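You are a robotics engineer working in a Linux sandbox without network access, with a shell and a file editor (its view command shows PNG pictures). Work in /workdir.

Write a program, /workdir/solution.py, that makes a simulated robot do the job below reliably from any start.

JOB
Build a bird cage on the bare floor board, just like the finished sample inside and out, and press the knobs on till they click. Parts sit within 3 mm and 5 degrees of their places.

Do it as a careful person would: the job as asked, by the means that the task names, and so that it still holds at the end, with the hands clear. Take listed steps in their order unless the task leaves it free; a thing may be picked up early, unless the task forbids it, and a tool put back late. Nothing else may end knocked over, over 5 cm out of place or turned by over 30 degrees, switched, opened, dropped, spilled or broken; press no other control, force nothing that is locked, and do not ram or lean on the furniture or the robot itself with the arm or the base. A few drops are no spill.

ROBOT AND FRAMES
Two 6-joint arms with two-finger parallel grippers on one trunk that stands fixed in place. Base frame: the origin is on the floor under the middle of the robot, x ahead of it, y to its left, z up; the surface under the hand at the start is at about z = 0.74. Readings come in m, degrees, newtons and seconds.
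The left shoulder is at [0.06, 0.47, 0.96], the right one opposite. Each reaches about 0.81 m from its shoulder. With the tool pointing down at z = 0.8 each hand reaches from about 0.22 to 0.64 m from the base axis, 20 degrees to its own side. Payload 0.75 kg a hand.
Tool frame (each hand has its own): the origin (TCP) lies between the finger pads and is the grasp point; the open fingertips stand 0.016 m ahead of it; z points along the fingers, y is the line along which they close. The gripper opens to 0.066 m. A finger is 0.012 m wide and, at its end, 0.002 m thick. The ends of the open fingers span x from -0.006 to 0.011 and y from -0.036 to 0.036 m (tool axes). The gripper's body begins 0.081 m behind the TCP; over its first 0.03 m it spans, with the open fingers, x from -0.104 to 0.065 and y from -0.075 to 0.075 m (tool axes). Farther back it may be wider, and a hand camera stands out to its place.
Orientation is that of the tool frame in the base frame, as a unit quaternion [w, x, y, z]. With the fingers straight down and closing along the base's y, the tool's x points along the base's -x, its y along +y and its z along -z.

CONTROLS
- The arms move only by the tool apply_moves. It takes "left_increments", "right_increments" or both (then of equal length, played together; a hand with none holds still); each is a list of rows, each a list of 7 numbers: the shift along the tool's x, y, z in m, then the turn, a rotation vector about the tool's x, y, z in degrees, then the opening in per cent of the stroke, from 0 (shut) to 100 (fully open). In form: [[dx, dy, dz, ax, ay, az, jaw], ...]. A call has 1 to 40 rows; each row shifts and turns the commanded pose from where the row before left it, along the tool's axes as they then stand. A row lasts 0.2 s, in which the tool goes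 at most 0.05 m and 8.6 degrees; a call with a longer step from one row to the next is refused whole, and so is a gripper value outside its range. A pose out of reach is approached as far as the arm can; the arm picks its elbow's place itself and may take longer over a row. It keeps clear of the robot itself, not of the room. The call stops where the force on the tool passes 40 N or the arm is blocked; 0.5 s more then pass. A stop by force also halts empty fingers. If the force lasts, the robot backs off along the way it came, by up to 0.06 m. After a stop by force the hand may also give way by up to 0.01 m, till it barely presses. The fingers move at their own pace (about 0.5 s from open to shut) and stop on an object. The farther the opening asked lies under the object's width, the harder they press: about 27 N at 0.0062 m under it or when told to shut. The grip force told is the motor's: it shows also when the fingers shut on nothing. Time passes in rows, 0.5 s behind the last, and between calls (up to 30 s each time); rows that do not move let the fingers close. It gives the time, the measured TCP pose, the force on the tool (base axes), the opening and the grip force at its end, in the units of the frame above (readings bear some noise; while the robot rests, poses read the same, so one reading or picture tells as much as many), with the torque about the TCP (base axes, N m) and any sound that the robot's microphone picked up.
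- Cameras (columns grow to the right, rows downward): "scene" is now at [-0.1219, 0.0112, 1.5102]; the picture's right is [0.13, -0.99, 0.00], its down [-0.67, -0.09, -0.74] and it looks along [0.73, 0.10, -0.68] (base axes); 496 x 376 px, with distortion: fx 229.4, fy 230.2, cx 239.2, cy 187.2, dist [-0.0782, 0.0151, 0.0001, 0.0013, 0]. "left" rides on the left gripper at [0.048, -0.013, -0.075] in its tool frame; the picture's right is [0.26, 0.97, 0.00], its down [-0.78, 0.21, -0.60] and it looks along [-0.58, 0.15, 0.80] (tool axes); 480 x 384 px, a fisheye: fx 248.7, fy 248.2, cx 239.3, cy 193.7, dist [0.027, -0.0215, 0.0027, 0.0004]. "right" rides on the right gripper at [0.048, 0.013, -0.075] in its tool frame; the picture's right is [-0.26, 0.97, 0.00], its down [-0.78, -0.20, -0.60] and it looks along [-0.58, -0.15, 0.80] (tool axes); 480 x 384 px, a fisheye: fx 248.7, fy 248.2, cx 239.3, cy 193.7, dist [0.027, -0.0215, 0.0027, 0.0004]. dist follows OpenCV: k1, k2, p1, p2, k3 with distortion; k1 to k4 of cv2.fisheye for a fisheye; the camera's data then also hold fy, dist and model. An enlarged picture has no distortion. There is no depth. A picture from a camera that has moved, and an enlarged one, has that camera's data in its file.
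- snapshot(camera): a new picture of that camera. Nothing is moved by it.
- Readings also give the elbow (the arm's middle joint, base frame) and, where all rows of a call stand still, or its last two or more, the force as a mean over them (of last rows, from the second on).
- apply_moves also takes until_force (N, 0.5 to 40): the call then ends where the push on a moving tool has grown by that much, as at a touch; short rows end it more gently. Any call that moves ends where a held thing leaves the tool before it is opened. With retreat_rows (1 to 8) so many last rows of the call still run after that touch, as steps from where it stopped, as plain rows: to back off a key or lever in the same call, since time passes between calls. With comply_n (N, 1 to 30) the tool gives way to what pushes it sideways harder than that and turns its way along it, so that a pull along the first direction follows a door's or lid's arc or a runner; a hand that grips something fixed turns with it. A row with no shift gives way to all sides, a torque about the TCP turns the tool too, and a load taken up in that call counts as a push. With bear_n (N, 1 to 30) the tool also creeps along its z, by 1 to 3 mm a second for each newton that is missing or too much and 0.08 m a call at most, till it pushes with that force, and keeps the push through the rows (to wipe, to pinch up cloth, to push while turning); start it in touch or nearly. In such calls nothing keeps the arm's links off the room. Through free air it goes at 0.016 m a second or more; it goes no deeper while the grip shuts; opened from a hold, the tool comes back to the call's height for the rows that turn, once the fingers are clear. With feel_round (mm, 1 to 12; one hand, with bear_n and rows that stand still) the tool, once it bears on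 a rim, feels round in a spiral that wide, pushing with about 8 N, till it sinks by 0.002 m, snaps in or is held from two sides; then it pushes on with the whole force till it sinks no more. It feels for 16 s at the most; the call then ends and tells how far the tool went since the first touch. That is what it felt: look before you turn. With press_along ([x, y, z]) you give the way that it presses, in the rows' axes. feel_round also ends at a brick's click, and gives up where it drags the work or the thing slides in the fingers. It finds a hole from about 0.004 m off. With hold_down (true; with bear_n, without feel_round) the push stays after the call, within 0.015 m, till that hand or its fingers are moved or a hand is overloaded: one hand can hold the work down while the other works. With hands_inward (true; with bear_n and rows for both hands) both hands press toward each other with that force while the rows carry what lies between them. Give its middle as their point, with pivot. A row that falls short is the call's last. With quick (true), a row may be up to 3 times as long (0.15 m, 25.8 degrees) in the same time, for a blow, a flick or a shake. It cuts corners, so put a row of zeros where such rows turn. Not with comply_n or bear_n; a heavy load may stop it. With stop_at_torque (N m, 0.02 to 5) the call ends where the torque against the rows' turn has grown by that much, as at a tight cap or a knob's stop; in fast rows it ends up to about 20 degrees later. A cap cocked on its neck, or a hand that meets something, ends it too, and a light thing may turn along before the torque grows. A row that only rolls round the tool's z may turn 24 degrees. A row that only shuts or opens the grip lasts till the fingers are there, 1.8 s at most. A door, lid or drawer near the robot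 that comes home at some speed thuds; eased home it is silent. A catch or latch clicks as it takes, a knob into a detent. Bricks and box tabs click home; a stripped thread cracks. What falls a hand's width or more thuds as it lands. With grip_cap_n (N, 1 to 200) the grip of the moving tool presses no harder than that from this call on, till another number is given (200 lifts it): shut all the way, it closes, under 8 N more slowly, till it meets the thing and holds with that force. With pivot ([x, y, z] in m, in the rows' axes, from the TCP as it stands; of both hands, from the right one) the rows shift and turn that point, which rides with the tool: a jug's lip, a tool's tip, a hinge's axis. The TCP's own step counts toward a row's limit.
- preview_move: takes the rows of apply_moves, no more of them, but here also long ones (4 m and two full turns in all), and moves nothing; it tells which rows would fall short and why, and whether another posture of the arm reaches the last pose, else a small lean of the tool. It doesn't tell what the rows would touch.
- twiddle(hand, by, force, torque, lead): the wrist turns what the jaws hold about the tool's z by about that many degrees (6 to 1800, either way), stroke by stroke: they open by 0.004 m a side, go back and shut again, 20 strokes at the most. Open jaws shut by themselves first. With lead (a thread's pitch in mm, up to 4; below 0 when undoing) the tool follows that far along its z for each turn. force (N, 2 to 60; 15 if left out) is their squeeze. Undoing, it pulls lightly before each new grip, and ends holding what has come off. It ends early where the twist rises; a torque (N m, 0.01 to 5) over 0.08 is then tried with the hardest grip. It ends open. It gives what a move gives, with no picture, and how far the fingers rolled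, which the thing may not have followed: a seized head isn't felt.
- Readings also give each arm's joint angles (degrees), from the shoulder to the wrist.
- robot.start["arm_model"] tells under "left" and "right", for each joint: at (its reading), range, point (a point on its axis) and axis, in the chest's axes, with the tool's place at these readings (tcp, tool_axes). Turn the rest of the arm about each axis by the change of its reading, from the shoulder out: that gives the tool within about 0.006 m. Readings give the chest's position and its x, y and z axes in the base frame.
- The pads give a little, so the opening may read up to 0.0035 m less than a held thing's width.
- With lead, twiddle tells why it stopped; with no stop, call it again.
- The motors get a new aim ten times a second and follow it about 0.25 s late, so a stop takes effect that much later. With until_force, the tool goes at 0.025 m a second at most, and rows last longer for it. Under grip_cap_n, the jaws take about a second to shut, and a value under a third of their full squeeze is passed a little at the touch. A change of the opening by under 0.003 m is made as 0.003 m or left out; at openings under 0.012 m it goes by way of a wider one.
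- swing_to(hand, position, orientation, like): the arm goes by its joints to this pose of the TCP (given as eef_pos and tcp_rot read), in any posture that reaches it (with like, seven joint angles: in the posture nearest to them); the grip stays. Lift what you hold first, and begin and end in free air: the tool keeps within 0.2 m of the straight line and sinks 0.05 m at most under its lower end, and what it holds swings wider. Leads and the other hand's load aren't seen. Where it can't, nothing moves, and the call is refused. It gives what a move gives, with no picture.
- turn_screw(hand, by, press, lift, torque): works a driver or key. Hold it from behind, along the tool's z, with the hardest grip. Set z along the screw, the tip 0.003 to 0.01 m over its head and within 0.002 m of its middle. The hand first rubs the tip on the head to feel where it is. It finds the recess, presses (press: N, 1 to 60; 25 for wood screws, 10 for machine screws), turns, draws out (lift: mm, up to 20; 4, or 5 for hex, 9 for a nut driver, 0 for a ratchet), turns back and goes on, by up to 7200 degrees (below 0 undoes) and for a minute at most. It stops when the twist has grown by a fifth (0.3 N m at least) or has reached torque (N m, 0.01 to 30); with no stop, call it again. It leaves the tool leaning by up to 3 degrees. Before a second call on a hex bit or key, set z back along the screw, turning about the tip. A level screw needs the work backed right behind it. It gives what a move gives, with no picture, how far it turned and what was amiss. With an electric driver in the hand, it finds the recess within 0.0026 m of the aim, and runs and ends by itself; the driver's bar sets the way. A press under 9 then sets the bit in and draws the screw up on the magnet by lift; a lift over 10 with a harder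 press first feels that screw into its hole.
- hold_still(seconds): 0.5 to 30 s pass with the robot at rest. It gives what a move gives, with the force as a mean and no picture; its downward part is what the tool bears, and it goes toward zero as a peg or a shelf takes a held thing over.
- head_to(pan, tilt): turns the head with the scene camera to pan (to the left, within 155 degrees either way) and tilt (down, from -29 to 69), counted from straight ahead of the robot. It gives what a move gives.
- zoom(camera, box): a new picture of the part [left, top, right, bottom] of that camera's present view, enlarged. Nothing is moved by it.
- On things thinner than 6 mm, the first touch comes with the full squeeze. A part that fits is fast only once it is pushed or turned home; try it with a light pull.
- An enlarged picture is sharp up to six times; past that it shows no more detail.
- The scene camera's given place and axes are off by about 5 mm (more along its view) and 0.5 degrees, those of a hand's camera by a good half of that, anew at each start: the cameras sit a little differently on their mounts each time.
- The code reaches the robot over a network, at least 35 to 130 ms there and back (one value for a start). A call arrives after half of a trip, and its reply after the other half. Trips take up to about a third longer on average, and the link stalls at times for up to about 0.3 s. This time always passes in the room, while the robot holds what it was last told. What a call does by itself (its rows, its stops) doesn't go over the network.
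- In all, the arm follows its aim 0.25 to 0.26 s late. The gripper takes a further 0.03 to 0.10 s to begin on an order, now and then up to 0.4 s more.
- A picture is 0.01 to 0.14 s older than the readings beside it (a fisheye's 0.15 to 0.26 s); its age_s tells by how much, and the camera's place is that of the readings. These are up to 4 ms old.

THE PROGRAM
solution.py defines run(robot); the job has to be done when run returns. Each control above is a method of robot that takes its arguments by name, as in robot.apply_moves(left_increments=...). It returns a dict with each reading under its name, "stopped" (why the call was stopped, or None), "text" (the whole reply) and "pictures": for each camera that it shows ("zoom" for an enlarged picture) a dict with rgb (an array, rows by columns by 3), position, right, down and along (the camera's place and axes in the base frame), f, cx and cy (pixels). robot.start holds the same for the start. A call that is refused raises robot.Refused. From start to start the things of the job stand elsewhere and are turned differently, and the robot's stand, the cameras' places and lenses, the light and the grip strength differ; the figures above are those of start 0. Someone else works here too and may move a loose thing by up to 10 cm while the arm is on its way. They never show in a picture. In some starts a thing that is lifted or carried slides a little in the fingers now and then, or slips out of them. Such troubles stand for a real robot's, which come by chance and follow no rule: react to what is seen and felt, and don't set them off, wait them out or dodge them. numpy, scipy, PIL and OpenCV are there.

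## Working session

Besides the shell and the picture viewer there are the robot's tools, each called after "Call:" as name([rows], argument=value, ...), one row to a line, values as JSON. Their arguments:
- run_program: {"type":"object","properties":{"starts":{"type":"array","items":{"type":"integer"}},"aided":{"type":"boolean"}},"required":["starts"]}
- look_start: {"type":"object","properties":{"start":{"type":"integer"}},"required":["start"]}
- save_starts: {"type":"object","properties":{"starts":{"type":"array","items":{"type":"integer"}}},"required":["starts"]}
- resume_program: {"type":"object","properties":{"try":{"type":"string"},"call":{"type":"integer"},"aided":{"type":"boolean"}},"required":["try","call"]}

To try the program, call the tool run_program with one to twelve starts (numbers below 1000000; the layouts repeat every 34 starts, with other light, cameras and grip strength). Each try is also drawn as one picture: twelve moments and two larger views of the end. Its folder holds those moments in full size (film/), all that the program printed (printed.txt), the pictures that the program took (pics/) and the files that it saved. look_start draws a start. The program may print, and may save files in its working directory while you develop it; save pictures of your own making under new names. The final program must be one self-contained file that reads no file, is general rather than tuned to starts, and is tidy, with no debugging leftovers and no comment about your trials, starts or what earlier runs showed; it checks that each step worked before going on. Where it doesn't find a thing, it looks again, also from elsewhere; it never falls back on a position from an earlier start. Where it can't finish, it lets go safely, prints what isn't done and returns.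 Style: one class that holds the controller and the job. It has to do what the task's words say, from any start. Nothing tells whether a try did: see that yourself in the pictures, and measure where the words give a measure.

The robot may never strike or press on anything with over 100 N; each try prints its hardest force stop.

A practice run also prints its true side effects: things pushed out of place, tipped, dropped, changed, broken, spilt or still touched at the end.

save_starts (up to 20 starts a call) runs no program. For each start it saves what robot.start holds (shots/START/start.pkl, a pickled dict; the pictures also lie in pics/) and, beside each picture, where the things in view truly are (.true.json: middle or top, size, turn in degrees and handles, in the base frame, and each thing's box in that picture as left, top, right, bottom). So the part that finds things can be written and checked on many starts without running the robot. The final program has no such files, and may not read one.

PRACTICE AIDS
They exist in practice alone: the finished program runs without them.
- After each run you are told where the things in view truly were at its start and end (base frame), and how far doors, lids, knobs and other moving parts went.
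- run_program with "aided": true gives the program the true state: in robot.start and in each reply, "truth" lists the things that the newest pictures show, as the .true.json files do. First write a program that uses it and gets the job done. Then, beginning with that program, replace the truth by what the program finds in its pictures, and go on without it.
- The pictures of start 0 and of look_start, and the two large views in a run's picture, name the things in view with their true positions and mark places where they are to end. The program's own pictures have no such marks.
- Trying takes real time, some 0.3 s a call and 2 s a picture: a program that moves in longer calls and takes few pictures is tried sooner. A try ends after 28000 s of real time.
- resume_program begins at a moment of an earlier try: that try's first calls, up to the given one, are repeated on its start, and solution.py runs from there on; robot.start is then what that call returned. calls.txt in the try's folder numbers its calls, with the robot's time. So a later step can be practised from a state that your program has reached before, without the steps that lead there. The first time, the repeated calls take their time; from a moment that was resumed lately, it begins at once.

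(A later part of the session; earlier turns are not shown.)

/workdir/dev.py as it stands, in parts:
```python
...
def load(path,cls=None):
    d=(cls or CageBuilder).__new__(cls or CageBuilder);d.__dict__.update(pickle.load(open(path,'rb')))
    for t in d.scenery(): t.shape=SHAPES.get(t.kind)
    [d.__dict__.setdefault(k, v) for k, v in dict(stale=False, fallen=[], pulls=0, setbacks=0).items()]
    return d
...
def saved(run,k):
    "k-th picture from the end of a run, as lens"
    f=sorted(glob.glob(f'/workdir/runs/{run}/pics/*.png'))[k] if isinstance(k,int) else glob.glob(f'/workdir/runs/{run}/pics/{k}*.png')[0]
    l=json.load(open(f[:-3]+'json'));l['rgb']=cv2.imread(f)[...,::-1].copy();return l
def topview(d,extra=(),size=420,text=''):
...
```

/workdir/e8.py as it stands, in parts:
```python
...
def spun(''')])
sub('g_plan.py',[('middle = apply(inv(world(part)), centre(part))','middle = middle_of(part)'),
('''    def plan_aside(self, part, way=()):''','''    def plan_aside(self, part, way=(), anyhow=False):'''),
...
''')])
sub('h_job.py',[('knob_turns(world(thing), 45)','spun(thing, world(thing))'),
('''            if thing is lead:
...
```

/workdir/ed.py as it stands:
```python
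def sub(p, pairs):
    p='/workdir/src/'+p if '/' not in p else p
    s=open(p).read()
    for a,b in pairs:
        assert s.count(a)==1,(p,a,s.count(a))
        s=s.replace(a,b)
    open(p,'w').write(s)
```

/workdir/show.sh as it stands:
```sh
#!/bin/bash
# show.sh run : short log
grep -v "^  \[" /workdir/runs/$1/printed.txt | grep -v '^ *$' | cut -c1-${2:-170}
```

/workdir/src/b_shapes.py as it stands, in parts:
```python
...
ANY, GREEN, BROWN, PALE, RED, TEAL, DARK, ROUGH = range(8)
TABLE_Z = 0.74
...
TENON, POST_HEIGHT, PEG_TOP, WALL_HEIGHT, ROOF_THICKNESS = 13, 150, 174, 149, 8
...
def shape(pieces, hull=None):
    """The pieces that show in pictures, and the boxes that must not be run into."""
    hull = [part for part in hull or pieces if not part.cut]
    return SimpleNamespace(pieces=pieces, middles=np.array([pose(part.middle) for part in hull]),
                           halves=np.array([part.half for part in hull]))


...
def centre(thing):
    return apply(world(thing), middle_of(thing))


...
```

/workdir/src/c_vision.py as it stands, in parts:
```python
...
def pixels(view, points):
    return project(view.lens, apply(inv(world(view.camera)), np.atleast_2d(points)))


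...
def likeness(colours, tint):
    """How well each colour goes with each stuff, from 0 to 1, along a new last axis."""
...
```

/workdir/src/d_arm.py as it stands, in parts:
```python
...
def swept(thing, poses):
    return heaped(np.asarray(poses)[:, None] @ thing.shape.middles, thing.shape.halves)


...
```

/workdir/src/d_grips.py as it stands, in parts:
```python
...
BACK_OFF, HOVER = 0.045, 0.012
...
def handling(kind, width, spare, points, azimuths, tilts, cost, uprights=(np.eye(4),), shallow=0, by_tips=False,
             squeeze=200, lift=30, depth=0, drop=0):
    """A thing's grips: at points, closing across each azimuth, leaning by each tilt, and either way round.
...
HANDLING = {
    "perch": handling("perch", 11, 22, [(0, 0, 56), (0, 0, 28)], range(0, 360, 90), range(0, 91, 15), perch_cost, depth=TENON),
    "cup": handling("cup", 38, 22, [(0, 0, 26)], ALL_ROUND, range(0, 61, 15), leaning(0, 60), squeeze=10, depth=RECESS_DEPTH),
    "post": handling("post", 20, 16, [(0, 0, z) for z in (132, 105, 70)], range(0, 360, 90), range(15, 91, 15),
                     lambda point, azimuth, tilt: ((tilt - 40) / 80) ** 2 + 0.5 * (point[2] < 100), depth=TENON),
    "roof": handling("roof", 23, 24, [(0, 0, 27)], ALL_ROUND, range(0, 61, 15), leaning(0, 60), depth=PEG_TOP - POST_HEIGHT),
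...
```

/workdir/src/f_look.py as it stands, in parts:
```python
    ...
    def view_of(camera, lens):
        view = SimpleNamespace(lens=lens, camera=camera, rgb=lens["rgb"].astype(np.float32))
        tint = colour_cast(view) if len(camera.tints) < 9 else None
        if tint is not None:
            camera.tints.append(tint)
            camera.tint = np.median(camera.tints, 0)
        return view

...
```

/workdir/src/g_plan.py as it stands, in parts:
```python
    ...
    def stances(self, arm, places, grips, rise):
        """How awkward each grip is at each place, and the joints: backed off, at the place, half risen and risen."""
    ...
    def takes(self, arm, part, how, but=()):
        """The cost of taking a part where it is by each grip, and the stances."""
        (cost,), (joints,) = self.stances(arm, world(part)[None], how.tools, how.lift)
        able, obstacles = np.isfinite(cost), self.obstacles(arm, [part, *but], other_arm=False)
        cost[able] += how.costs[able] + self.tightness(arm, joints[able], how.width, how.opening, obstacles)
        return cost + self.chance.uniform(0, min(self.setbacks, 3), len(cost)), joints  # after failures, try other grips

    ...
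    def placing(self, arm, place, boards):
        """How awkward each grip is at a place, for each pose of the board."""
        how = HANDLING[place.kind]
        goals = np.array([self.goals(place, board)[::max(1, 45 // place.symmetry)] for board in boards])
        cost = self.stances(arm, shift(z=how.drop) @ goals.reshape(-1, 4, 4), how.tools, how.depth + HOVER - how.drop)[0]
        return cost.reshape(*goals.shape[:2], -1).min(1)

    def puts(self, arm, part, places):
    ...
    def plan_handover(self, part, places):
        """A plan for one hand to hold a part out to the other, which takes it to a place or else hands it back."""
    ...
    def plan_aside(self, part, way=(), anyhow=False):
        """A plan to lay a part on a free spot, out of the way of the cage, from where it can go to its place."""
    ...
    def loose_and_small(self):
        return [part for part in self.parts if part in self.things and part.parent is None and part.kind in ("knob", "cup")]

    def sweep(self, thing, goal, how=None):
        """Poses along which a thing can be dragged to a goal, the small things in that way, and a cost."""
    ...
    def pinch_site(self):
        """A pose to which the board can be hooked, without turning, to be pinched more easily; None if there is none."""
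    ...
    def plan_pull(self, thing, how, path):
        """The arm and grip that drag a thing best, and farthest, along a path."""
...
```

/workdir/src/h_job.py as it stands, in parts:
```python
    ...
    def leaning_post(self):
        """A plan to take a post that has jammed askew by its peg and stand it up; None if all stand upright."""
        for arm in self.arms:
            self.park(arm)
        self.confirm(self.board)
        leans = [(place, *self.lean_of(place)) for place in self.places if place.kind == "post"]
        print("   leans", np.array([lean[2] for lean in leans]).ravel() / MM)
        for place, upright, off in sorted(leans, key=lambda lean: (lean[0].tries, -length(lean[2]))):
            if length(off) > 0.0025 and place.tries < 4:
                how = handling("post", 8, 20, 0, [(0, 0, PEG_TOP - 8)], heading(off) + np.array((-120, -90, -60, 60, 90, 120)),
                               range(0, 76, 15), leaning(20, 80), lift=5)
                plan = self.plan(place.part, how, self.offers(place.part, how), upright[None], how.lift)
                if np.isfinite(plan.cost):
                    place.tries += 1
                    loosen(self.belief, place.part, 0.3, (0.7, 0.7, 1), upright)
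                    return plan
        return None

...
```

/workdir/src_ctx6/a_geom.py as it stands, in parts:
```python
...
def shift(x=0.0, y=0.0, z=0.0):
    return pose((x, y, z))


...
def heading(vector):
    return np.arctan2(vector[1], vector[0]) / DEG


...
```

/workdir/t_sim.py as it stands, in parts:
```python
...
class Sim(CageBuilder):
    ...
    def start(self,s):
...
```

View /workdir/runs/024_start59/film.png

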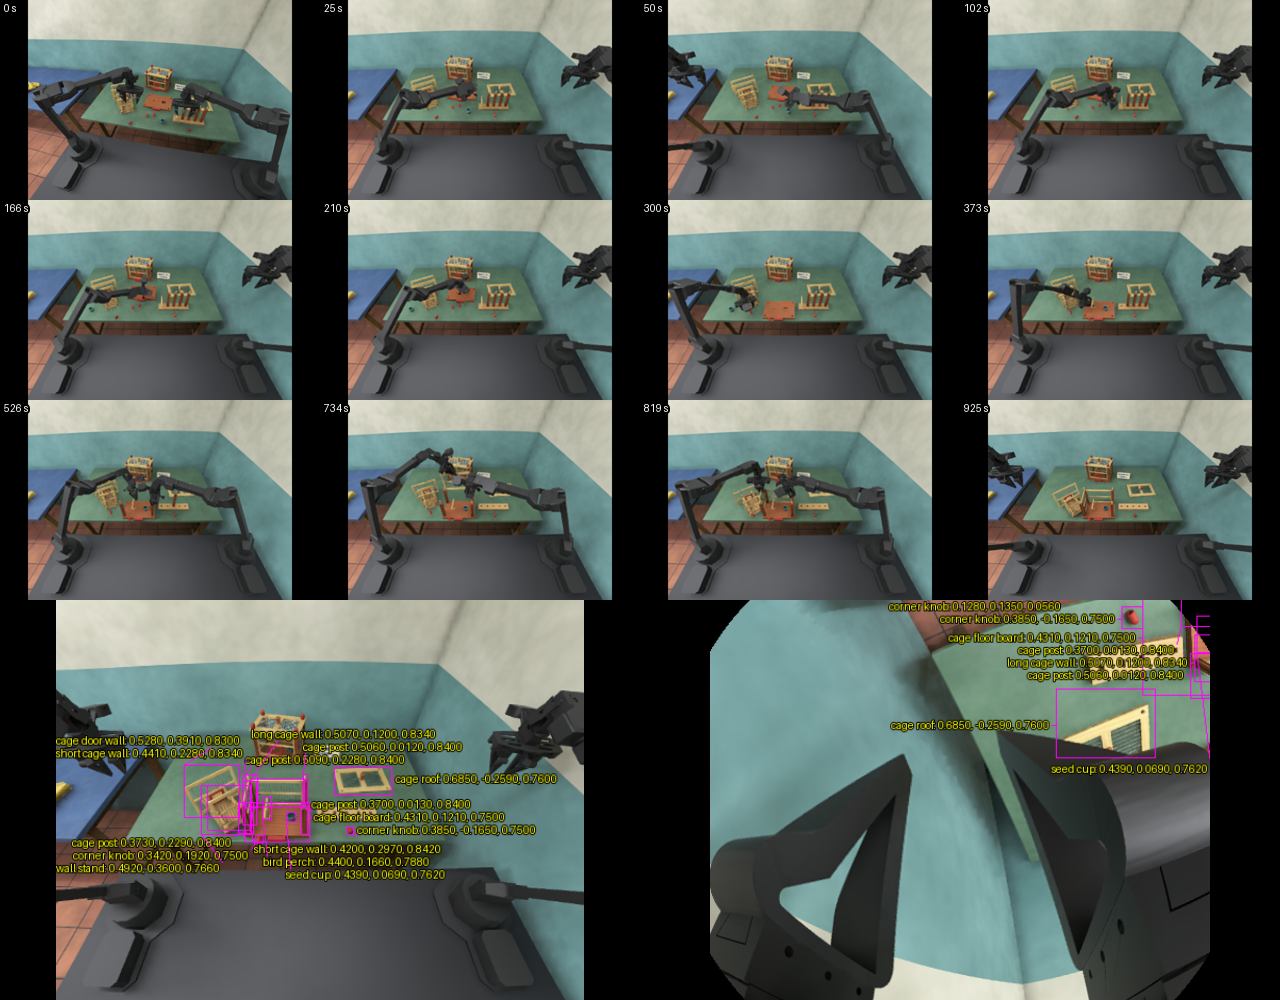

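```bash
cd /workdir && for s in 57 58 60 61 62 66 70 54; do echo "--- $s"; ./show.sh 024_start$s | grep -v "plug off\|corners\|jaws\|leans\|press\|snap\|== .* fit \|File\|^    \|Traceback" | cut -c1-130; done
```

```text
--- 57
== @45 t=90 aside cup left cost 1.2 tilt 15 to [460.91 543.4  740.  ]
== @62 t=125 aside knob 2 left cost 2.9 tilt 0 to [368.3  498.87 750.5 ]
solution.py:2420: RuntimeWarning: invalid value encountered in arccos
  print(f'== @{self.calls} t={self.now:.0f} {what} {short(plan.part.name)} {plan.arm.name} cost {plan.cost:.1f} tilt {np.arccos(-g
== @79 t=180 aside knob 1 left cost 3.1 tilt nan to [490.47 253.42 750.5 ]
the knob 1 isn't where it was
== @90 t=206 aside knob 1 right cost 3.0 tilt 0 to [ 378.04 -489.95  750.5 ]
== @108 t=250 pull board left cost 1.0 tilt 20 width 55 to [380.  25.] 90
== @127 t=288 aside knob 4 left cost 3.1 tilt 0 to [359.49 279.9  750.5 ]
== @143 t=318 aside knob 3 left cost 3.2 tilt 0 to [550.21 214.71 750.5 ]
The cage is built.
END 15 clicked 4 fails 1 cpu 173
--- 58
== @43 t=84 aside cup left cost 0.9 tilt 0 to [381.96 509.55 740.  ]
the cup isn't where it was
== @53 t=126 aside cup right cost 1.4 tilt 15 to [ 457.95 -223.28  740.  ]
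== @70 t=158 aside knob 1 left cost 2.6 tilt 0 to [397.94 503.8  750.5 ]
== @88 t=193 pull board right cost 1.0 tilt 10 width 55 to [420.  50.] 180
== @103 t=219 aside knob 3 left cost 3.4 tilt 0 to [489.88 519.8  750.5 ]
== @122 t=256 aside knob 4 left cost 5.7 tilt 14 to [463.7  239.24 750.5 ]
the knob 3 has slid in the fingers
the knob 3 has slid in the fingers
solution.py:2420: RuntimeWarning: invalid value encountered in arccos
  print(f'== @{self.calls} t={self.now:.0f} {what} {short(plan.part.name)} {plan.arm.name} cost {plan.cost:.1f} tilt {np.arccos(-g
The cage is built.
END 15 clicked 4 fails 3 cpu 186
--- 60
== @42 t=74 aside cup left cost 0.8 tilt 15 to [373.96 211.55 740.  ]
  TEXT 50 heard: thud
  STOP 50 apply_moves stopped in row 8 (left hand): the held thing left the tool; the commanded pose is now the measured one
the cup has slipped out of the fingers
== @61 [32] fallen cup [388.56  43.79 754.7 ] up [ 0.01 -0.01  1.  ]
== @61 t=134 pull board right cost 4.7 tilt 30 width 30 to [552.27  -3.44] -91
== @78 t=171 aside cup left cost 0.7 tilt 1 to [372.14 220.73 740.  ]
== @95 t=203 aside knob 2 left cost 2.9 tilt 0 to [354.03 482.87 750.5 ]
== @113 t=245 aside knob 1 left cost 3.6 tilt 0 to [528.83 522.23 750.5 ]
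the knob 1 isn't where it was
== @123 t=262 pull board right cost 6.3 tilt 30 width 30 to [420. -25.] -91
== @143 t=303 aside knob 1 left cost 7.2 tilt 28 to [449.39 516.59 750.5 ]
== @159 t=344 pull board right cost 5.1 tilt 30 width 30 to [420. -25.] -93
== @180 t=386 pull board right cost 4.3 tilt 30 width 30 to [420. -25.] -96
== @200 t=421 pull board right cost 0.6 tilt 15 width 30 to [420. -25.] -105
== @220 t=453 pull board right cost 0.5 tilt 0 width 30 to [400.  25.] -105
== @694 t=1047 pass long wall 4/wallR left cost 2.9 tilt 90 to [ 475.63    8.98 1070.79]
  STOP 702 apply_moves stopped in row 12 (left hand): the held thing left the tool; the commanded pose is now the measured one
the long wall 4 of the wall rack has slipped out of the fingers
== @713 [167] fallen long wall 4/wallR [714.29 147.73 754.62] up [-0.01  0.99  0.13]
== @719 t=1084 pass long wall 4/wallR left cost 5.5 tilt 38 to [ 335.36  -19.98 1087.1 ]
the fingers missed the long wall 4 of the wall rack
== @739 t=1106 pass long wall 4/wallR left cost 4.7 tilt 38 to [ 456.79   72.04 1122.13]
the long wall 4 of the wall rack has moved
== @767 t=1153 pass long wall 4/wallR left cost 2.4 tilt 12 to [ 286.63  100.4  1101.28]
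== @951 t=1408 aside knob 3 left cost 7.7 tilt 42 to [441.63 536.37 750.5 ]
the knob 3 isn't where it was
== @960 [224] fallen knob 3 not found
== @960 t=1431 aside knob 4 left cost 3.6 tilt 14 to [374.3  506.08 750.5 ]
== @1026 [235] fallen knob 3 not found
== @1029 [237] fallen knob 3 not found
== @1031 [238] fallen knob 3 not found
== @1036 [240] fallen knob 3 [520.02 145.46 750.43] up [-1.   -0.05 -0.01]
no knob was at hand
== @1041 t=1555 aside knob 3 left cost 5.7 tilt 29 to [417.75 521.72 750.5 ]
The cage is built.
END 15 clicked 4 fails 7 cpu 251
--- 61
== @42 t=80 pull board right cost 1.0 tilt 20 width 55 to [380.  25.] 180
== @629 t=889 aside knob 4 left cost 2.0 tilt 0 to [301.61 312.59 750.5 ]
== @690 t=979 aside knob 2 left cost 3.3 tilt 14 to [429.48 475.01 750.5 ]
The cage is built.
END 15 clicked 4 fails 0 cpu 160
--- 62
== @43 t=84 aside knob 3 right cost 3.5 tilt 0 to [ 418.1  -505.55  750.5 ]
== @61 t=147 pull board left cost 6.4 tilt 45 width 30 to [511.6   22.77] -66
solution.py:2420: RuntimeWarning: invalid value encountered in arccos
  print(f'== @{self.calls} t={self.now:.0f} {what} {short(plan.part.name)} {plan.arm.name} cost {plan.cost:.1f} tilt {np.arccos(-g
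== @78 t=180 aside cup right cost 1.5 tilt nan to [ 575.39 -504.07  740.  ]
== @96 t=218 pull board right cost 1.9 tilt 30 width 55 to [480.  -0.] -30
the cup isn't where it was
== @143 [49] fallen cup [525.69 -24.29 764.  ] up [-0. -0.  1.]
== @533 t=770 pass short wall 2/wallR left cost 2.6 tilt 75 to [322.58 135.8  968.24]
== @824 t=1148 aside knob 4 left cost 2.9 tilt 0 to [487.29 529.86 750.5 ]
The cage is built.
END 15 clicked 4 fails 1 cpu 189
--- 66
== @46 t=93 aside cup right cost 0.9 tilt 0 to [ 542.27 -250.34  740.  ]
== @62 t=145 aside knob 3 left cost 2.9 tilt 0 to [367.96 501.2  750.5 ]
== @80 t=181 pull board right cost 0.2 tilt 10 width 55 to [380. -25.] -90
== @497 t=698 pass short wall 2/wallR left cost 2.4 tilt 75 to [410.97 150.41 956.56]
  TEXT 505 heard: thud
  STOP 505 apply_moves stopped in row 32 (left hand): the held thing left the tool; the commanded pose is now the measured one
the short wall 2 of the wall rack has slipped out of the fingers
== @519 [133] fallen short wall 2/wallR [683.35 708.45 783.92] up [ 1.    0.01 -0.09]
== @525 t=750 pass short wall 2/wallR left cost 4.7 tilt 88 to [ 362.43  -54.19 1072.02]
the short wall 2 of the wall rack isn't where it was
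== @540 [142] fallen short wall 2/wallR [439.93 253.15 766.53] up [ 0.15  0.97 -0.2 ]
== @546 t=785 pass short wall 2/wallR left cost 2.6 tilt 9 to [ 360.73   23.1  1002.54]
the knob 4 has moved
== @760 t=1087 aside knob 1 left cost 3.5 tilt 14 to [459.47 514.08 750.5 ]
== @818 t=1181 aside knob 4 left cost 5.8 tilt 28 to [490.5  528.35 750.5 ]
The cage is built.
END 15 clicked 4 fails 3 cpu 207
--- 70
== @42 t=80 aside cup right cost 0.7 tilt 0 to [ 566.88 -488.45  740.  ]
== @58 t=126 aside knob 2 left cost 2.1 tilt 0 to [422.6  429.13 750.5 ]
== @76 t=160 aside knob 3 left cost 4.1 tilt 14 to [429.74 512.88 750.5 ]
== @94 t=195 pull board right cost 0.8 tilt 20 width 55 to [440. -75.] -90
  STOP 117 apply_moves stopped in row 7 (right hand): the held thing left the tool; the commanded pose is now the measured one
the cup has slipped out of the fingers
== @128 [44] fallen cup [ 590.8  -481.02  759.5 ] up [-1.   -0.03  0.01]
== @128 t=250 aside cup right cost 3.1 tilt 29 to [ 535.22 -495.66  740.  ]
TypeError: 'int' object is not iterable
END 6 clicked 0 fails 1 cpu 109
--- 54
== @42 t=81 aside knob 1 right cost 2.7 tilt 0 to [ 548.88 -243.53  750.5 ]
== @58 t=136 pull board right cost 1.9 tilt 30 width 30 to [428.01 -36.54] -3
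the board isn't where it was
== @68 t=150 aside cup left cost 1.1 tilt 0 to [546.62 511.13 740.  ]
== @86 t=183 aside knob 3 left cost 4.2 tilt 14 to [357.5  221.55 750.5 ]
== @104 t=218 pull board right cost 12.9 tilt 30 width 55 to [414.36 -11.14] -36
== @119 t=247 pull board right cost 1.7 tilt 10 width 55 to [420. -50.] -180
TypeError: 'int' object is not iterable
END 6 clicked 0 fails 1 cpu 124
```

```bash
cd /workdir && cat > t_mem.py <<'E'
from dev import *
import tracemalloc,resource
d=load('runs/024_start43/ck040.pkl')
tracemalloc.start()
def T(name,f):
    tracemalloc.reset_peak(); t=time.process_time(); r=f(); print(name, round(tracemalloc.get_traced_memory()[1]/1e6),'MB',round(time.process_time()-t,1),'s'); return r
d.site=T('site',d.building_site)
p=T('pinch',d.pinch_site)
s=T('sweep',lambda:d.sweep(d.board,d.site,HANDLING['board']))
T('aside',lambda:d.plan_aside(d.loose_and_small()[1]))
T('pull',lambda:d.plan_pull(d.board,HANDLING['board'],s.path))
T('hem',d.hemmed_in)
w=[p for p in d.parts if p.kind=='long wall'][0]
T('pass',lambda:d.plan_handover(w,[p for p in d.places if p.kind==w.kind]))
print(resource.getrusage(0).ru_maxrss/1e3)
E
python3 t_mem.py; cat src/d_arm.py
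```

```text
site 613 MB 19.3 s
pinch 16 MB 0.9 s
sweep 66 MB 0.3 s
aside 89 MB 0.6 s
pull 1 MB 0.1 s
hem 13 MB 0.3 s
pass 5 MB 0.1 s
758.392
# ---------------------------------------------------------------- the arms' kinematics

JOINT_AXES = (2, 1, 1, 2, 1, 2)
LINKS = (shift(), shift(), shift(0.06, 0, 0.3), shift(0, 0, 0.2), shift(0, 0, 0.1), shift())
LINK_KINDS = (None, "upper arm", "forearm", "wrist", "knuckle", None)
TOOL = shift(0, 0, 0.2)
JOINT_LIMITS = np.array([(-175, -104, 2, -175, -105, -175), (175, 70, 178, 175, 126, 175)])
JOINT_DOUBT = (0.7, 0.6, 0.7, 2.2, 1.7, 4.0)
JOINT_SWEEP = np.array([0.55, 0.55, 0.45, 0.25, 0.3, 0.15]) * DEG  # about how far a degree moves the hand and its load
STROKE = 0.066
# Each link's mass (kg) and where it lies.
MASSES = ((0, (0, 0, 0)), (0.8, (0.02, 0, 0.2)), (0.32, (0, 0, 0.1)), (0.41, (0, 0, 0.05)), (0.12, (0, 0, 0.045)),
          (0.85, (-0.015, 0, 0.1)))
# Degrees that each joint gives per N m, and that it trails by friction without load and per N m.
SOFTNESS = np.array([(0.15, 0.15, 0.11, 0.4, 0.4, 0.4), (0.15, 0.2, 0.16, 0.2, 0.13, 0.23), (0, 0.08, 0.07, 0, 0.3, 0)])
LEAST_TURNS = (0.04, 0.07, 0.12, 0.1, 0.1, 0.12)  # a joint asked to turn by less is better left at rest


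def chain(shoulder, joints):
    """The poses of the six links and the tool, along the third axis from the end."""
    joints, T, out = np.asarray(joints, float), shoulder, []
    for k, (link, axis) in enumerate(zip(LINKS, JOINT_AXES)):
        T = T @ link @ about(axis, joints[..., k])
        out.append(T)
    return np.stack(out + [T @ TOOL], -3)


def joint_rates(links, point):
    """How a turn of each joint by one radian moves the point (rows 0 to 2) and turns it (rows 3 to 5)."""
    axes = np.array([links[k, :3, axis] for k, axis in enumerate(JOINT_AXES)])
    return np.hstack([np.cross(axes, point - links[:6, :3, 3]), axes]).T


def gravity_torques(links):
    torques = np.zeros(6)
    for k, (mass, place) in enumerate(MASSES):
        torques[:k + 1] -= 9.81 * mass * joint_rates(links, apply(links[k], place))[2, :k + 1]
    return torques


def postures(shoulder, tools):
    """Both sets of joint angles, with the elbow up, for each tool pose; NaN where it is out of reach."""
    T = inv(shoulder) @ tools
    wrist = T[..., :3, 3] - TOOL[2, 3] * T[..., :3, 2]
    upper, lean = np.hypot(0.06, 0.3), np.arctan2(0.06, 0.3)
    cosine = (np.sum(wrist * wrist, -1) - upper ** 2 - 0.09) / (0.6 * upper)
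    bend = np.where(np.abs(cosine) < 1, np.arccos(np.clip(cosine, -1, 1)), np.nan)
    waist = np.arctan2(wrist[..., 1], wrist[..., 0]) / DEG
    lift = (np.arctan2(length(wrist[..., :2]), wrist[..., 2]) - lean
            - np.arctan2(0.3 * np.sin(bend), upper + 0.3 * np.cos(bend))) / DEG
    elbow = (bend + lean) / DEG
    M = about(1, -lift - elbow) @ about(2, -waist) @ T
    return np.stack([np.stack([waist, lift, elbow, np.arctan2(s * M[..., 1, 2], s * M[..., 0, 2]) / DEG,
                               s * np.arccos(np.clip(M[..., 2, 2], -1, 1)) / DEG,
                               np.arctan2(s * M[..., 2, 1], -s * M[..., 2, 0]) / DEG], -1) for s in (1, -1)], -2)


def awkwardness(joints):
    """Small for an easy posture, growing toward a stretched arm, a straight wrist and the joints' ends."""
    room = np.minimum(joints - JOINT_LIMITS[0], JOINT_LIMITS[1] - joints).min(-1)
    elbow, wrist = joints[..., 2], np.abs(joints[..., 4])
    cost = (np.maximum(55 - elbow, 0) / 20) ** 2 + (np.maximum(30 - wrist, 0) / 15) ** 2 \
        + (np.maximum(20 - room, 0) / 12) ** 2 + (joints[..., 3] / 120) ** 2 + (joints[..., 5] / 300) ** 2 \
        + 0.7 * (joints[..., 4] < 0)
    return np.where((room > 4) & (elbow > 23) & (wrist > 7), cost, np.inf)


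def boxes_of(things, base=None):
    """The poses and half sizes of the things' boxes, in the base frame or as seen from the given pose."""
    if not things:
        return np.zeros((0, 4, 4)), np.zeros((0, 3))
    poses = np.concatenate([world(thing) @ thing.shape.middles for thing in things])
    return poses if base is None else inv(base) @ poses, np.concatenate([thing.shape.halves for thing in things])


def heaped(poses, halves):
    """Rows of box poses as one set of boxes."""
    return poses.reshape(-1, 4, 4), np.tile(halves, (len(poses), 1))


def swept(thing, poses):
    return heaped(np.asarray(poses)[:, None] @ thing.shape.middles, thing.shape.halves)


def least_gaps(poses, halves, obstacles, table=True, enough=0.04):
    """For each row of box poses, the least gap to the obstacles' boxes and to the table."""
    gaps = np.full(len(poses), enough)
    if table:
        gaps = np.minimum(gaps, (poses[..., 2, 3] - np.sum(np.abs(poses[..., 2, :3]) * halves, -1)).min(1) - TABLE_Z)
    middles, radii = poses[..., :3, 3], length(halves) + enough
    pairs = [np.zeros((0, 3), int)]
    for k, (T, half) in enumerate(zip(*obstacles)):
        near = np.argwhere(length(np.maximum(np.abs((middles - T[:3, 3]) @ T[:3, :3]) - half, 0)) < radii)
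        pairs.append(np.c_[near, np.full(len(near), k)])
    row, box, other = np.concatenate(pairs).T
    if len(row):
        np.minimum.at(gaps, row, box_gaps(poses[row, box], halves[box], obstacles[0][other], obstacles[1][other]))
    return gaps


def nearness(nodes, spot):
    """A cost for the straight way between each two nodes that grows as it passes near a blocked spot."""
    products = (nodes - spot) @ (nodes - spot).T
    squares = np.diag(products)[:, None]
    spans, ahead = squares + squares.T - 2 * products + 1e-9, squares - products
    part = np.clip(ahead / spans, 0, 1)
    return 0.1 * np.exp(-(squares - 2 * part * ahead + part * part * spans) / 0.08 ** 2)
```

```bash
cd /workdir && python3 - <<'E'
from ed import sub
sub('g_plan.py',[('''        how = HANDLING[place.kind]
        goals = np.array([self.goals(place, board)[::max(1, 45 // place.symmetry)] for board in boards])
        cost = self.stances(arm, shift(z=how.drop) @ goals.reshape(-1, 4, 4), how.tools, how.depth + HOVER - how.drop)[0]
        return cost.reshape(*goals.shape[:2], -1).min(1)
''','''        how = HANDLING[place.kind]
        goals = [shift(z=how.drop) @ self.goals(place, board)[::max(1, 45 // place.symmetry)] for board in boards]
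        return np.array([self.stances(arm, poses, how.tools, how.depth + HOVER - how.drop)[0].min(0) for poses in goals])
''')])
sub('h_job.py',[('handling("post", 8, 20, 0, [(0, 0, PEG_TOP - 8)]','handling("post", 8, 20, [(0, 0, PEG_TOP - 8)]')])
E
python3 t_mem.py; ls runs/024_start59/*.pkl | tr '\n' ' '; cat > t_a.py <<'E'
from dev import *
d=load('runs/024_start59/ck067.pkl')
print(d.site[:2,3], heading(d.site[:,0]))
n=d.pinch_site(); print(n[:2,3])
s=d.sweep(d.board,n,HANDLING['hooked board']); print([k.name for k in s.in_way], s.cost)
for k in s.in_way:
    how=HANDLING['lying knob']
    print(k.name, centre(k), [d.takes(a,k,how)[0].min() for a in d.arms], d.plan_aside(k,swept(d.board,s.path)).cost, d.plan_aside(k).cost)
cv2.imwrite('m.png',topview(d,[(d.board,d.site)],900))
E
python3 t_a.py
```

```text
site 29 MB 23.4 s
pinch 16 MB 1.1 s
sweep 66 MB 0.4 s
aside 89 MB 0.7 s
pull 2 MB 0.1 s
hem 13 MB 0.3 s
pass 5 MB 0.1 s
206.484
runs/024_start59/ck004.pkl runs/024_start59/ck027.pkl runs/024_start59/ck040.pkl runs/024_start59/ck048.pkl runs/024_start59/ck067.pkl runs/024_start59/ck082.pkl runs/024_start59/ck102.pkl runs/024_start59/ck122.pkl runs/024_start59/ck142.pkl runs/024_start59/ck173.pkl runs/024_start59/ck215.pkl runs/024_start59/ck251.pkl runs/024_start59/ck288.pkl runs/024_start59/ck325.pkl runs/024_start59/ck351.pkl runs/024_start59/ck373.pkl runs/024_start59/ck394.pkl runs/024_start59/ck507.pkl runs/024_start59/ck566.pkl runs/024_start59/ck597.pkl runs/024_start59/ck621.pkl runs/024_start59/drives.pkl runs/024_start59/end.pkl runs/024_start59/fail047.pkl runs/024_start59/fail390.pkl runs/024_start59/fail596.pkl runs/024_start59/fail619.pkl [0.44 0.12] -90.00000000000001
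[0.44 0.14]
['knob 2', 'knob 3'] 4.182867321564054
knob 2 [0.46 0.19 0.75] [np.float64(1.055257858657807), np.float64(inf)] inf 4.12138993010932
knob 3 [0.48 0.13 0.75] [np.float64(0.7303089069395491), np.float64(inf)] inf inf
```

```bash
cd /workdir && for s in 59 60 66 70 62; do echo "--- $s"; grep -B6 "== .*fallen" runs/024_start$s/printed.txt | grep "g@\|fallen\|best_of" | grep -v "n=0 \|\[g@[0-9]*\] [a-z 0-9/R]* scene  " | cut -c1-150 | head -24; done
```

```text
--- 59
== @108 [52] fallen knob 3 not found
  [g@128] knob 3 scene 0.20@[329  98 770] 0.20@[340 101 752] 0.19@[326  96 775] 0.2s
== @128 [59] fallen knob 3 not found
  [g@404] short wall 1/wallR left+scene  0.3s
  [g@404] short wall 1/wallR scene+left 0.43@[213 409 845] 0.40@[217 417 822] 0.37@[253 462 782] 0.5s
  [115@404] best_of left+scene short wall 1/wallR n=4 worth 0.00 at [485.33 372.38 857.46] -62 0.4s
  [g@407] short wall 1/wallR left+scene 0.43@[674 714 836] 0.41@[689 728 806] 0.39@[687 715 839] 0.4s
  [g@407] short wall 1/wallR scene+left 0.46@[703 732 830] 0.44@[677 711 852] 0.40@[708 727 815] 0.5s
  [116@407] best_of left+scene short wall 1/wallR n=8 worth 0.00 at [485.33 372.38 857.46] -62 0.7s
== @407 [116] fallen short wall 1/wallR not found
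  [g@407] knob 3 scene 0.20@[332  97 770] 0.20@[328  98 774] 0.20@[343 100 751] 0.2s
== @407 [116] fallen knob 3 not found
  [g@583] short wall 1/wallR left+scene 0.42@[ 284 -221  778] 0.42@[ 263 -207  813] 0.39@[ 246 -238  802] 0.6s
  [g@583] short wall 1/wallR scene+left 0.42@[ 234 -236  819] 0.42@[ 243 -256  806] 0.41@[ 225 -242  828] 0.5s
  [158@583] best_of left+scene short wall 1/wallR n=8 worth 0.00 at [485.33 372.38 857.46] -62 0.7s
  [g@586] short wall 1/wallR left+scene 0.40@[272 491 804] 0.37@[253 417 778] 0.36@[282 376 785] 0.5s
  [g@586] short wall 1/wallR scene+left 0.40@[233 442 813] 0.37@[269 491 805] 0.37@[234 403 784] 0.5s
  [159@586] best_of left+scene short wall 1/wallR n=8 worth 0.00 at [485.33 372.38 857.46] -62 0.6s
== @586 [159] fallen short wall 1/wallR not found
  [g@601] short wall 1/wallR scene 0.64@[ 234 -168  810] 0.56@[ 255 -173  814] 0.54@[ 254 -181  812] 0.3s
  [g@601] short wall 1/wallR scene 0.70@[ 237 -212  804] 0.69@[ 242 -259  812] 0.68@[ 253 -258  787] 0.2s
  [g@601] short wall 1/wallR scene 0.99@[594 482 811] 0.99@[610 482 800] 0.98@[651 444 792] 0.2s
  [g@604] short wall 1/wallR left+scene 0.53@[522 424 833] 0.49@[520 425 826] 0.45@[444 425 803] 0.7s
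  [g@604] short wall 1/wallR scene+left 0.63@[516 432 822] 0.60@[515 433 821] 0.53@[596 463 821] 0.5s
--- 60
  [g@58] cup scene 0.97@[391  43 758] 0.96@[369  42 785] 0.95@[379  41 776] 0.2s
  [g@58] cup scene 0.42@[ 861 -594  779] 0.42@[ 892 -608  759] 0.41@[ 852 -589  781] 0.2s
  [g@58] cup scene 0.67@[397  56 759] 0.65@[383  55 779] 0.63@[368  47 787] 0.2s
  [g@61] cup left+scene 0.99@[388  44 757] 0.97@[398  43 753] 0.93@[383  46 780] 0.5s
  [g@61] cup scene+left 0.97@[392  44 757] 0.95@[387  43 765] 0.88@[380  47 778] 1.8s
  [32@61] best_of left+scene cup n=40 worth 179.29 at [388.56  43.79 754.7 ] 0 3.0s
== @61 [32] fallen cup [388.56  43.79 754.7 ] up [ 0.01 -0.01  1.  ]
  [g@710] long wall 4/wallR scene 0.94@[707 121 821] 0.94@[728 150 742] 0.92@[696 146 770] 0.3s
  [g@710] long wall 4/wallR scene 0.71@[ 193 -213  849] 0.68@[ 196 -265  840] 0.67@[ 195 -180  841] 0.2s
  [g@710] long wall 4/wallR scene 0.85@[720 147 749] 0.81@[706 146 762] 0.76@[708 149 761] 0.2s
  [g@713] long wall 4/wallR left+scene 0.90@[719 148 751] 0.90@[716 147 754] 0.89@[721 146 748] 0.7s
  [g@713] long wall 4/wallR scene+left 0.94@[717 147 754] 0.93@[720 148 750] 0.91@[713 148 757] 0.6s
  [167@713] best_of left+scene long wall 4/wallR n=8 worth 152.82 at [714.29 147.73 754.62] 77 0.7s
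== @713 [167] fallen long wall 4/wallR [714.29 147.73 754.62] up [-0.01  0.99  0.13]
  [222@960] best_of scene knob 3 n=8 worth 0.00 at [698.67 162.65 750.5 ] 37 0.2s
  [g@960] knob 3 scene 0.22@[502 147 773] 0.21@[520 145 750] 0.20@[516 144 756] 0.1s
== @960 [224] fallen knob 3 not found
  [233@1026] best_of scene knob 3 n=8 worth 0.00 at [698.48 163.25 750.5 ] 36 0.2s
  [g@1026] knob 3 scene 0.21@[517 143 756] 0.20@[501 140 775] 0.19@[523 151 750] 0.1s
== @1026 [235] fallen knob 3 not found
  [236@1028] best_of left knob 3 n=24 worth 0.00 at [698.48 163.25 750.5 ] 36 0.2s
  [g@1028] knob 3 left 0.99@[961  -9 750] 0.98@[932   5 754] 0.98@[936   1 757] 0.2s
  [g@1029] knob 3 scene 0.45@[814 203 927] 0.44@[795 201 935] 0.32@[823 205 931] 0.1s
  [237@1029] best_of scene knob 3 n=20 worth 0.00 at [698.48 163.25 750.5 ] 36 0.4s
--- 66
  [g@516] short wall 2/wallR left+scene 0.41@[642 707 816] 0.39@[646 710 797] 0.39@[659 714 811] 0.6s
  [g@516] short wall 2/wallR scene+left 0.45@[709 679 794] 0.45@[694 668 804] 0.42@[685 661 815] 0.5s
  [132@516] best_of left+scene short wall 2/wallR n=8 worth 0.00 at [446.23 249.69 959.13] 38 0.7s
  [g@519] short wall 2/wallR left+scene 0.59@[682 692 783] 0.58@[670 684 799] 0.58@[658 683 805] 0.6s
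  [g@519] short wall 2/wallR scene+left 0.61@[684 707 783] 0.59@[656 684 814] 0.58@[681 693 772] 0.5s
  [133@519] best_of left+scene short wall 2/wallR n=8 worth 7.91 at [683.35 708.45 783.92] 50 0.6s
== @519 [133] fallen short wall 2/wallR [683.35 708.45 783.92] up [ 1.    0.01 -0.09]
  [g@537] short wall 2/wallR left+scene 0.80@[699 666 801] 0.69@[714 679 816] 0.65@[682 652 836] 0.6s
  [g@537] short wall 2/wallR scene+left 0.75@[679 649 811] 0.74@[706 674 785] 0.73@[710 676 801] 0.5s
  [141@537] best_of left+scene short wall 2/wallR n=8 worth 0.00 at [683.35 708.44 783.91] 50 0.7s
  [g@540] short wall 2/wallR left+scene 0.62@[448 259 784] 0.60@[442 255 757] 0.58@[445 254 757] 0.7s
  [g@540] short wall 2/wallR scene+left 0.64@[435 252 808] 0.59@[441 254 759] 0.59@[442 253 758] 0.5s
  [142@540] best_of left+scene short wall 2/wallR n=8 worth 211.63 at [439.93 253.15 766.53] 41 0.7s
== @540 [142] fallen short wall 2/wallR [439.93 253.15 766.53] up [ 0.15  0.97 -0.2 ]
--- 70
  [g@125] cup scene 0.79@[ 587 -495  765] 0.75@[ 595 -501  756] 0.74@[ 569 -484  779] 0.2s
  [g@128] cup right+scene 0.85@[ 592 -486  762] 0.82@[ 580 -486  778] 0.82@[ 595 -501  752] 0.4s
  [g@128] cup scene+right 0.86@[ 588 -485  766] 0.83@[ 581 -477  777] 0.81@[ 597 -494  755] 0.4s
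  [44@128] best_of right+scene cup n=40 worth 92.09 at [ 590.8  -481.02  759.5 ] -146 2.8s
== @128 [44] fallen cup [ 590.8  -481.02  759.5 ] up [-1.   -0.03  0.01]
--- 62
  [g@140] cup scene 0.85@[534 -25 759] 0.84@[551 -26 756] 0.84@[524 -24 782] 0.3s
  [g@140] cup scene 0.28@[ 272 -445  759] 0.28@[ 261 -435  777] 0.28@[ 283 -459  756] 0.2s
  [g@140] cup scene 0.20@[493 680 777] 0.19@[506 693 759] 0.19@[482 668 783] 0.2s
  [g@143] cup left+scene 0.88@[530 -24 775] 0.85@[531 -29 764] 0.78@[513 -22 785] 0.4s
  [g@143] cup scene+left 0.88@[532 -27 765] 0.85@[522 -21 777] 0.83@[538 -38 760] 0.5s
  [49@143] best_of left+scene cup n=40 worth 107.85 at [525.98 -24.46 762.23] 2 3.0s
== @143 [49] fallen cup [525.69 -24.29 764.  ] up [-0. -0.  1.]
```

```bash
cd /workdir && grep "== .*pull\|best_of.* board\|jaws" runs/024_start60/printed.txt | head -34 | cut -c1-130; grep -n "WORK_AREA" src/*.py | head -2; grep -A22 "^def fallen_poses" src/b_shapes.py; grep -A9 "^def samples\|^def attach\|^def frame\|^class " src/a_geom.py src/b_shapes.py | cut -d- -f2- | head -60
```

```text
  [3@8] best_of scene board n=4 worth 96.30 at [567.43  10.04 750.  ] -90 0.1s
   jaws @48 0 -> 37.3
== @61 t=134 pull board right cost 4.7 tilt 30 width 30 to [552.27  -3.44] -91
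   jaws @68 38 -> 27.8
  [34@75] best_of scene+right board n=9 worth 234.65 at [541.73  -4.66 750.  ] -91 0.9s
   jaws @85 0 -> 37.5
   jaws @101 0 -> 19.7
== @123 t=262 pull board right cost 6.3 tilt 30 width 30 to [420. -25.] -91
   jaws @129 38 -> 34.0
  [43@136] best_of scene+right board n=9 worth 0.00 at [411.64 -27.08 750.  ] -91 1.0s
  [44@141] best_of scene board n=4 worth 100.18 at [535.01  -6.35 750.  ] -93 0.2s
   jaws @148 0 -> 25.9
== @159 t=344 pull board right cost 5.1 tilt 30 width 30 to [420. -25.] -93
  [51@174] best_of scene+right board n=9 worth 0.00 at [411.64 -24.63 750.  ] -93 0.9s
  [52@179] best_of scene board n=4 worth 110.90 at [527.45  -8.88 750.  ] -96 0.2s
== @180 t=386 pull board right cost 4.3 tilt 30 width 30 to [420. -25.] -96
   jaws @186 38 -> 24.0
  [55@193] best_of scene+right board n=9 worth 0.00 at [411.66 -25.29 750.  ] -96 1.0s
  [56@198] best_of scene board n=4 worth 118.77 at [452.44 -21.43 750.  ] -105 0.2s
== @200 t=421 pull board right cost 0.6 tilt 15 width 30 to [420. -25.] -105
   jaws @205 38 -> 25.7
  [61@211] best_of scene board n=9 worth 132.03 at [414.06 -24.2  750.  ] -105 0.5s
== @220 t=453 pull board right cost 0.5 tilt 0 width 30 to [400.  25.] -105
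   jaws @226 38 -> 30.2
  [65@233] best_of scene+right board n=9 worth 298.90 at [400.43  22.32 750.  ] -106 1.0s
   jaws @243 0 -> 37.0
   jaws @270 0 -> 19.2
   jaws @354 0 -> 18.9
   jaws @395 0 -> 10.8
   jaws @434 0 -> 19.2
   jaws @471 0 -> 19.2
   jaws @515 0 -> 4.9
   jaws @582 0 -> 5.1
   jaws @643 0 -> 4.9
src/b_shapes.py:129:WORK_AREA = np.array([(0.2, -0.72), (1.0, 0.72)])
src/c_vision.py:339:            inside[own] = np.all((tries[own, :2, 3] > WORK_AREA[0]) & (tries[own, :2, 3] < WORK_AREA[1]), 1)
def fallen_poses(part, count, chance):
    """Ways in which a part may lie on the table over the origin: most of them flat, some propped up."""
    points, turns = samples(part, np.eye(4)), Rotation.create_group("O").as_matrix()
    flatness = np.ptp(points @ turns[:, 2].T, axis=0) ** -1.5
    tilts = Rotation.from_rotvec(chance.standard_normal((count, 3)) * chance.choice((0, 0.1, 0.5), (count, 1)))
    poses = np.tile(np.eye(4), (count, 1, 1))
    poses[:, :3, :3] = tilts.as_matrix() @ turns[chance.choice(len(turns), count, p=flatness / flatness.sum())]
    poses = poses @ pose(-middle_of(part))
    poses[:, 2, 3] = TABLE_Z - (poses[:, 2, :3] @ points.T).min(1)
    return about(2, chance.uniform(0, 360, count)) @ poses


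def remember(belief):
    return [(thing, thing.local.copy()) for thing in belief.frames], belief.cov.copy()


def recall(belief, memory):
    for thing, local in memory[0]:
        thing.local = local.copy()
    belief.cov = np.pad(memory[1], (0, len(belief.cov) - len(memory[1])))


src/b_shapes.py:def frame(name, local=np.eye(4), parent=None, kind=None):
    """A pose that may ride on another one and may have a shape."""
    return SimpleNamespace(name=name, local=local.copy(), parent=parent, kind=kind, shape=SHAPES.get(kind), slot=None)


def world(thing):
    return thing.local if thing.parent is None else world(thing.parent) @ thing.local


def put(thing, T):
-
src/b_shapes.py:def attach(thing, parent):
    T = world(thing)
    thing.parent = parent
    put(thing, T)


def rides_on(thing, other):
    return thing is not None and (thing is other or rides_on(thing.parent, other))


-
src/b_shapes.py:def samples(thing, T=None):
    """Points spread through a thing's boxes, where it is or at the given pose."""
    grid = np.array(list(itertools.product((-1, 0, 1), repeat=3)))
    return np.vstack([apply((world(thing) if T is None else T) @ middle, grid * half)
                      for middle, half in zip(thing.shape.middles, thing.shape.halves)])


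def feet_of(part):
    """Points of a part's lowest face, in its own frame."""
    points = samples(part, np.eye(4))
```

```bash
cd /workdir && cat > t_a.py <<'E'
from dev import *
for run in ['024_start%d'%s for s in (70,43,45,54,57,58,59,60,61,62,63,66)]:
    d=load(f'runs/{run}/ck004.pkl'); l=saved(run,0)
    f=sorted(glob.glob(f'runs/{run}/pics/*scene.png'))[0]
    l=json.load(open(f[:-3]+'json'));l['rgb']=cv2.imread(f)[...,::-1].copy()
    l=dict(d.head.lens,rgb=l['rgb'])
    v=d.view_of(d.head,l)
    xs,ys=np.arange(.15,1.3,.01),np.arange(-1,1,.01)
    S=np.array([(x,y,TABLE_Z) for x in xs for y in ys])
    uv=pixels(v,S).reshape(len(xs),len(ys),2).astype(np.float32)
    g=likeness(cv2.remap(v.rgb,uv,None,cv2.INTER_LINEAR),v.camera.tint)[...,GREEN]>.4
    g=ndimage.binary_opening(g,np.ones((3,3)))
    lab,n=ndimage.label(g); g=lab==np.argmax(np.bincount(lab.ravel())[1:])+1
    r=cv2.minAreaRect(np.argwhere(g).astype(np.float32)); print(run, f[-16:], np.round((cv2.boxPoints(r)*.01+(.15,-1)),2).tolist())
E
python3 t_a.py
```

```text
024_start70 cs/000_scene.png [[0.3, 0.67], [0.41, -0.68], [1.12, -0.63], [1.02, 0.72]]
024_start43 cs/000_scene.png [[0.34, -0.63], [1.27, -0.66], [1.31, 0.83], [0.37, 0.85]]
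024_start45 cs/000_scene.png [[0.16, -0.56], [0.82, -0.57], [0.85, 0.69], [0.18, 0.71]]
024_start54 cs/000_scene.png [[0.11, -0.63], [0.7, -0.67], [0.78, 0.52], [0.19, 0.56]]
024_start57 cs/000_scene.png [[0.28, -0.59], [1.14, -0.62], [1.19, 0.78], [0.33, 0.81]]
024_start58 cs/000_scene.png [[0.16, -0.56], [0.87, -0.58], [0.91, 0.67], [0.21, 0.7]]
024_start59 cs/000_scene.png [[0.13, -0.59], [0.76, -0.71], [0.98, 0.49], [0.36, 0.61]]
024_start60 cs/000_scene.png [[0.19, -0.62], [0.91, -0.68], [1.01, 0.63], [0.28, 0.68]]
024_start61 cs/000_scene.png [[0.2, -0.66], [0.93, -0.66], [0.93, 0.62], [0.2, 0.62]]
024_start62 cs/000_scene.png [[0.11, -0.55], [0.64, -0.58], [0.72, 0.56], [0.18, 0.59]]
024_start63 cs/000_scene.png [[0.14, 0.7], [0.3, -0.27], [0.95, -0.17], [0.79, 0.8]]
024_start66 cs/000_scene.png [[0.13, 0.62], [0.18, -0.57], [0.65, -0.55], [0.61, 0.64]]
```

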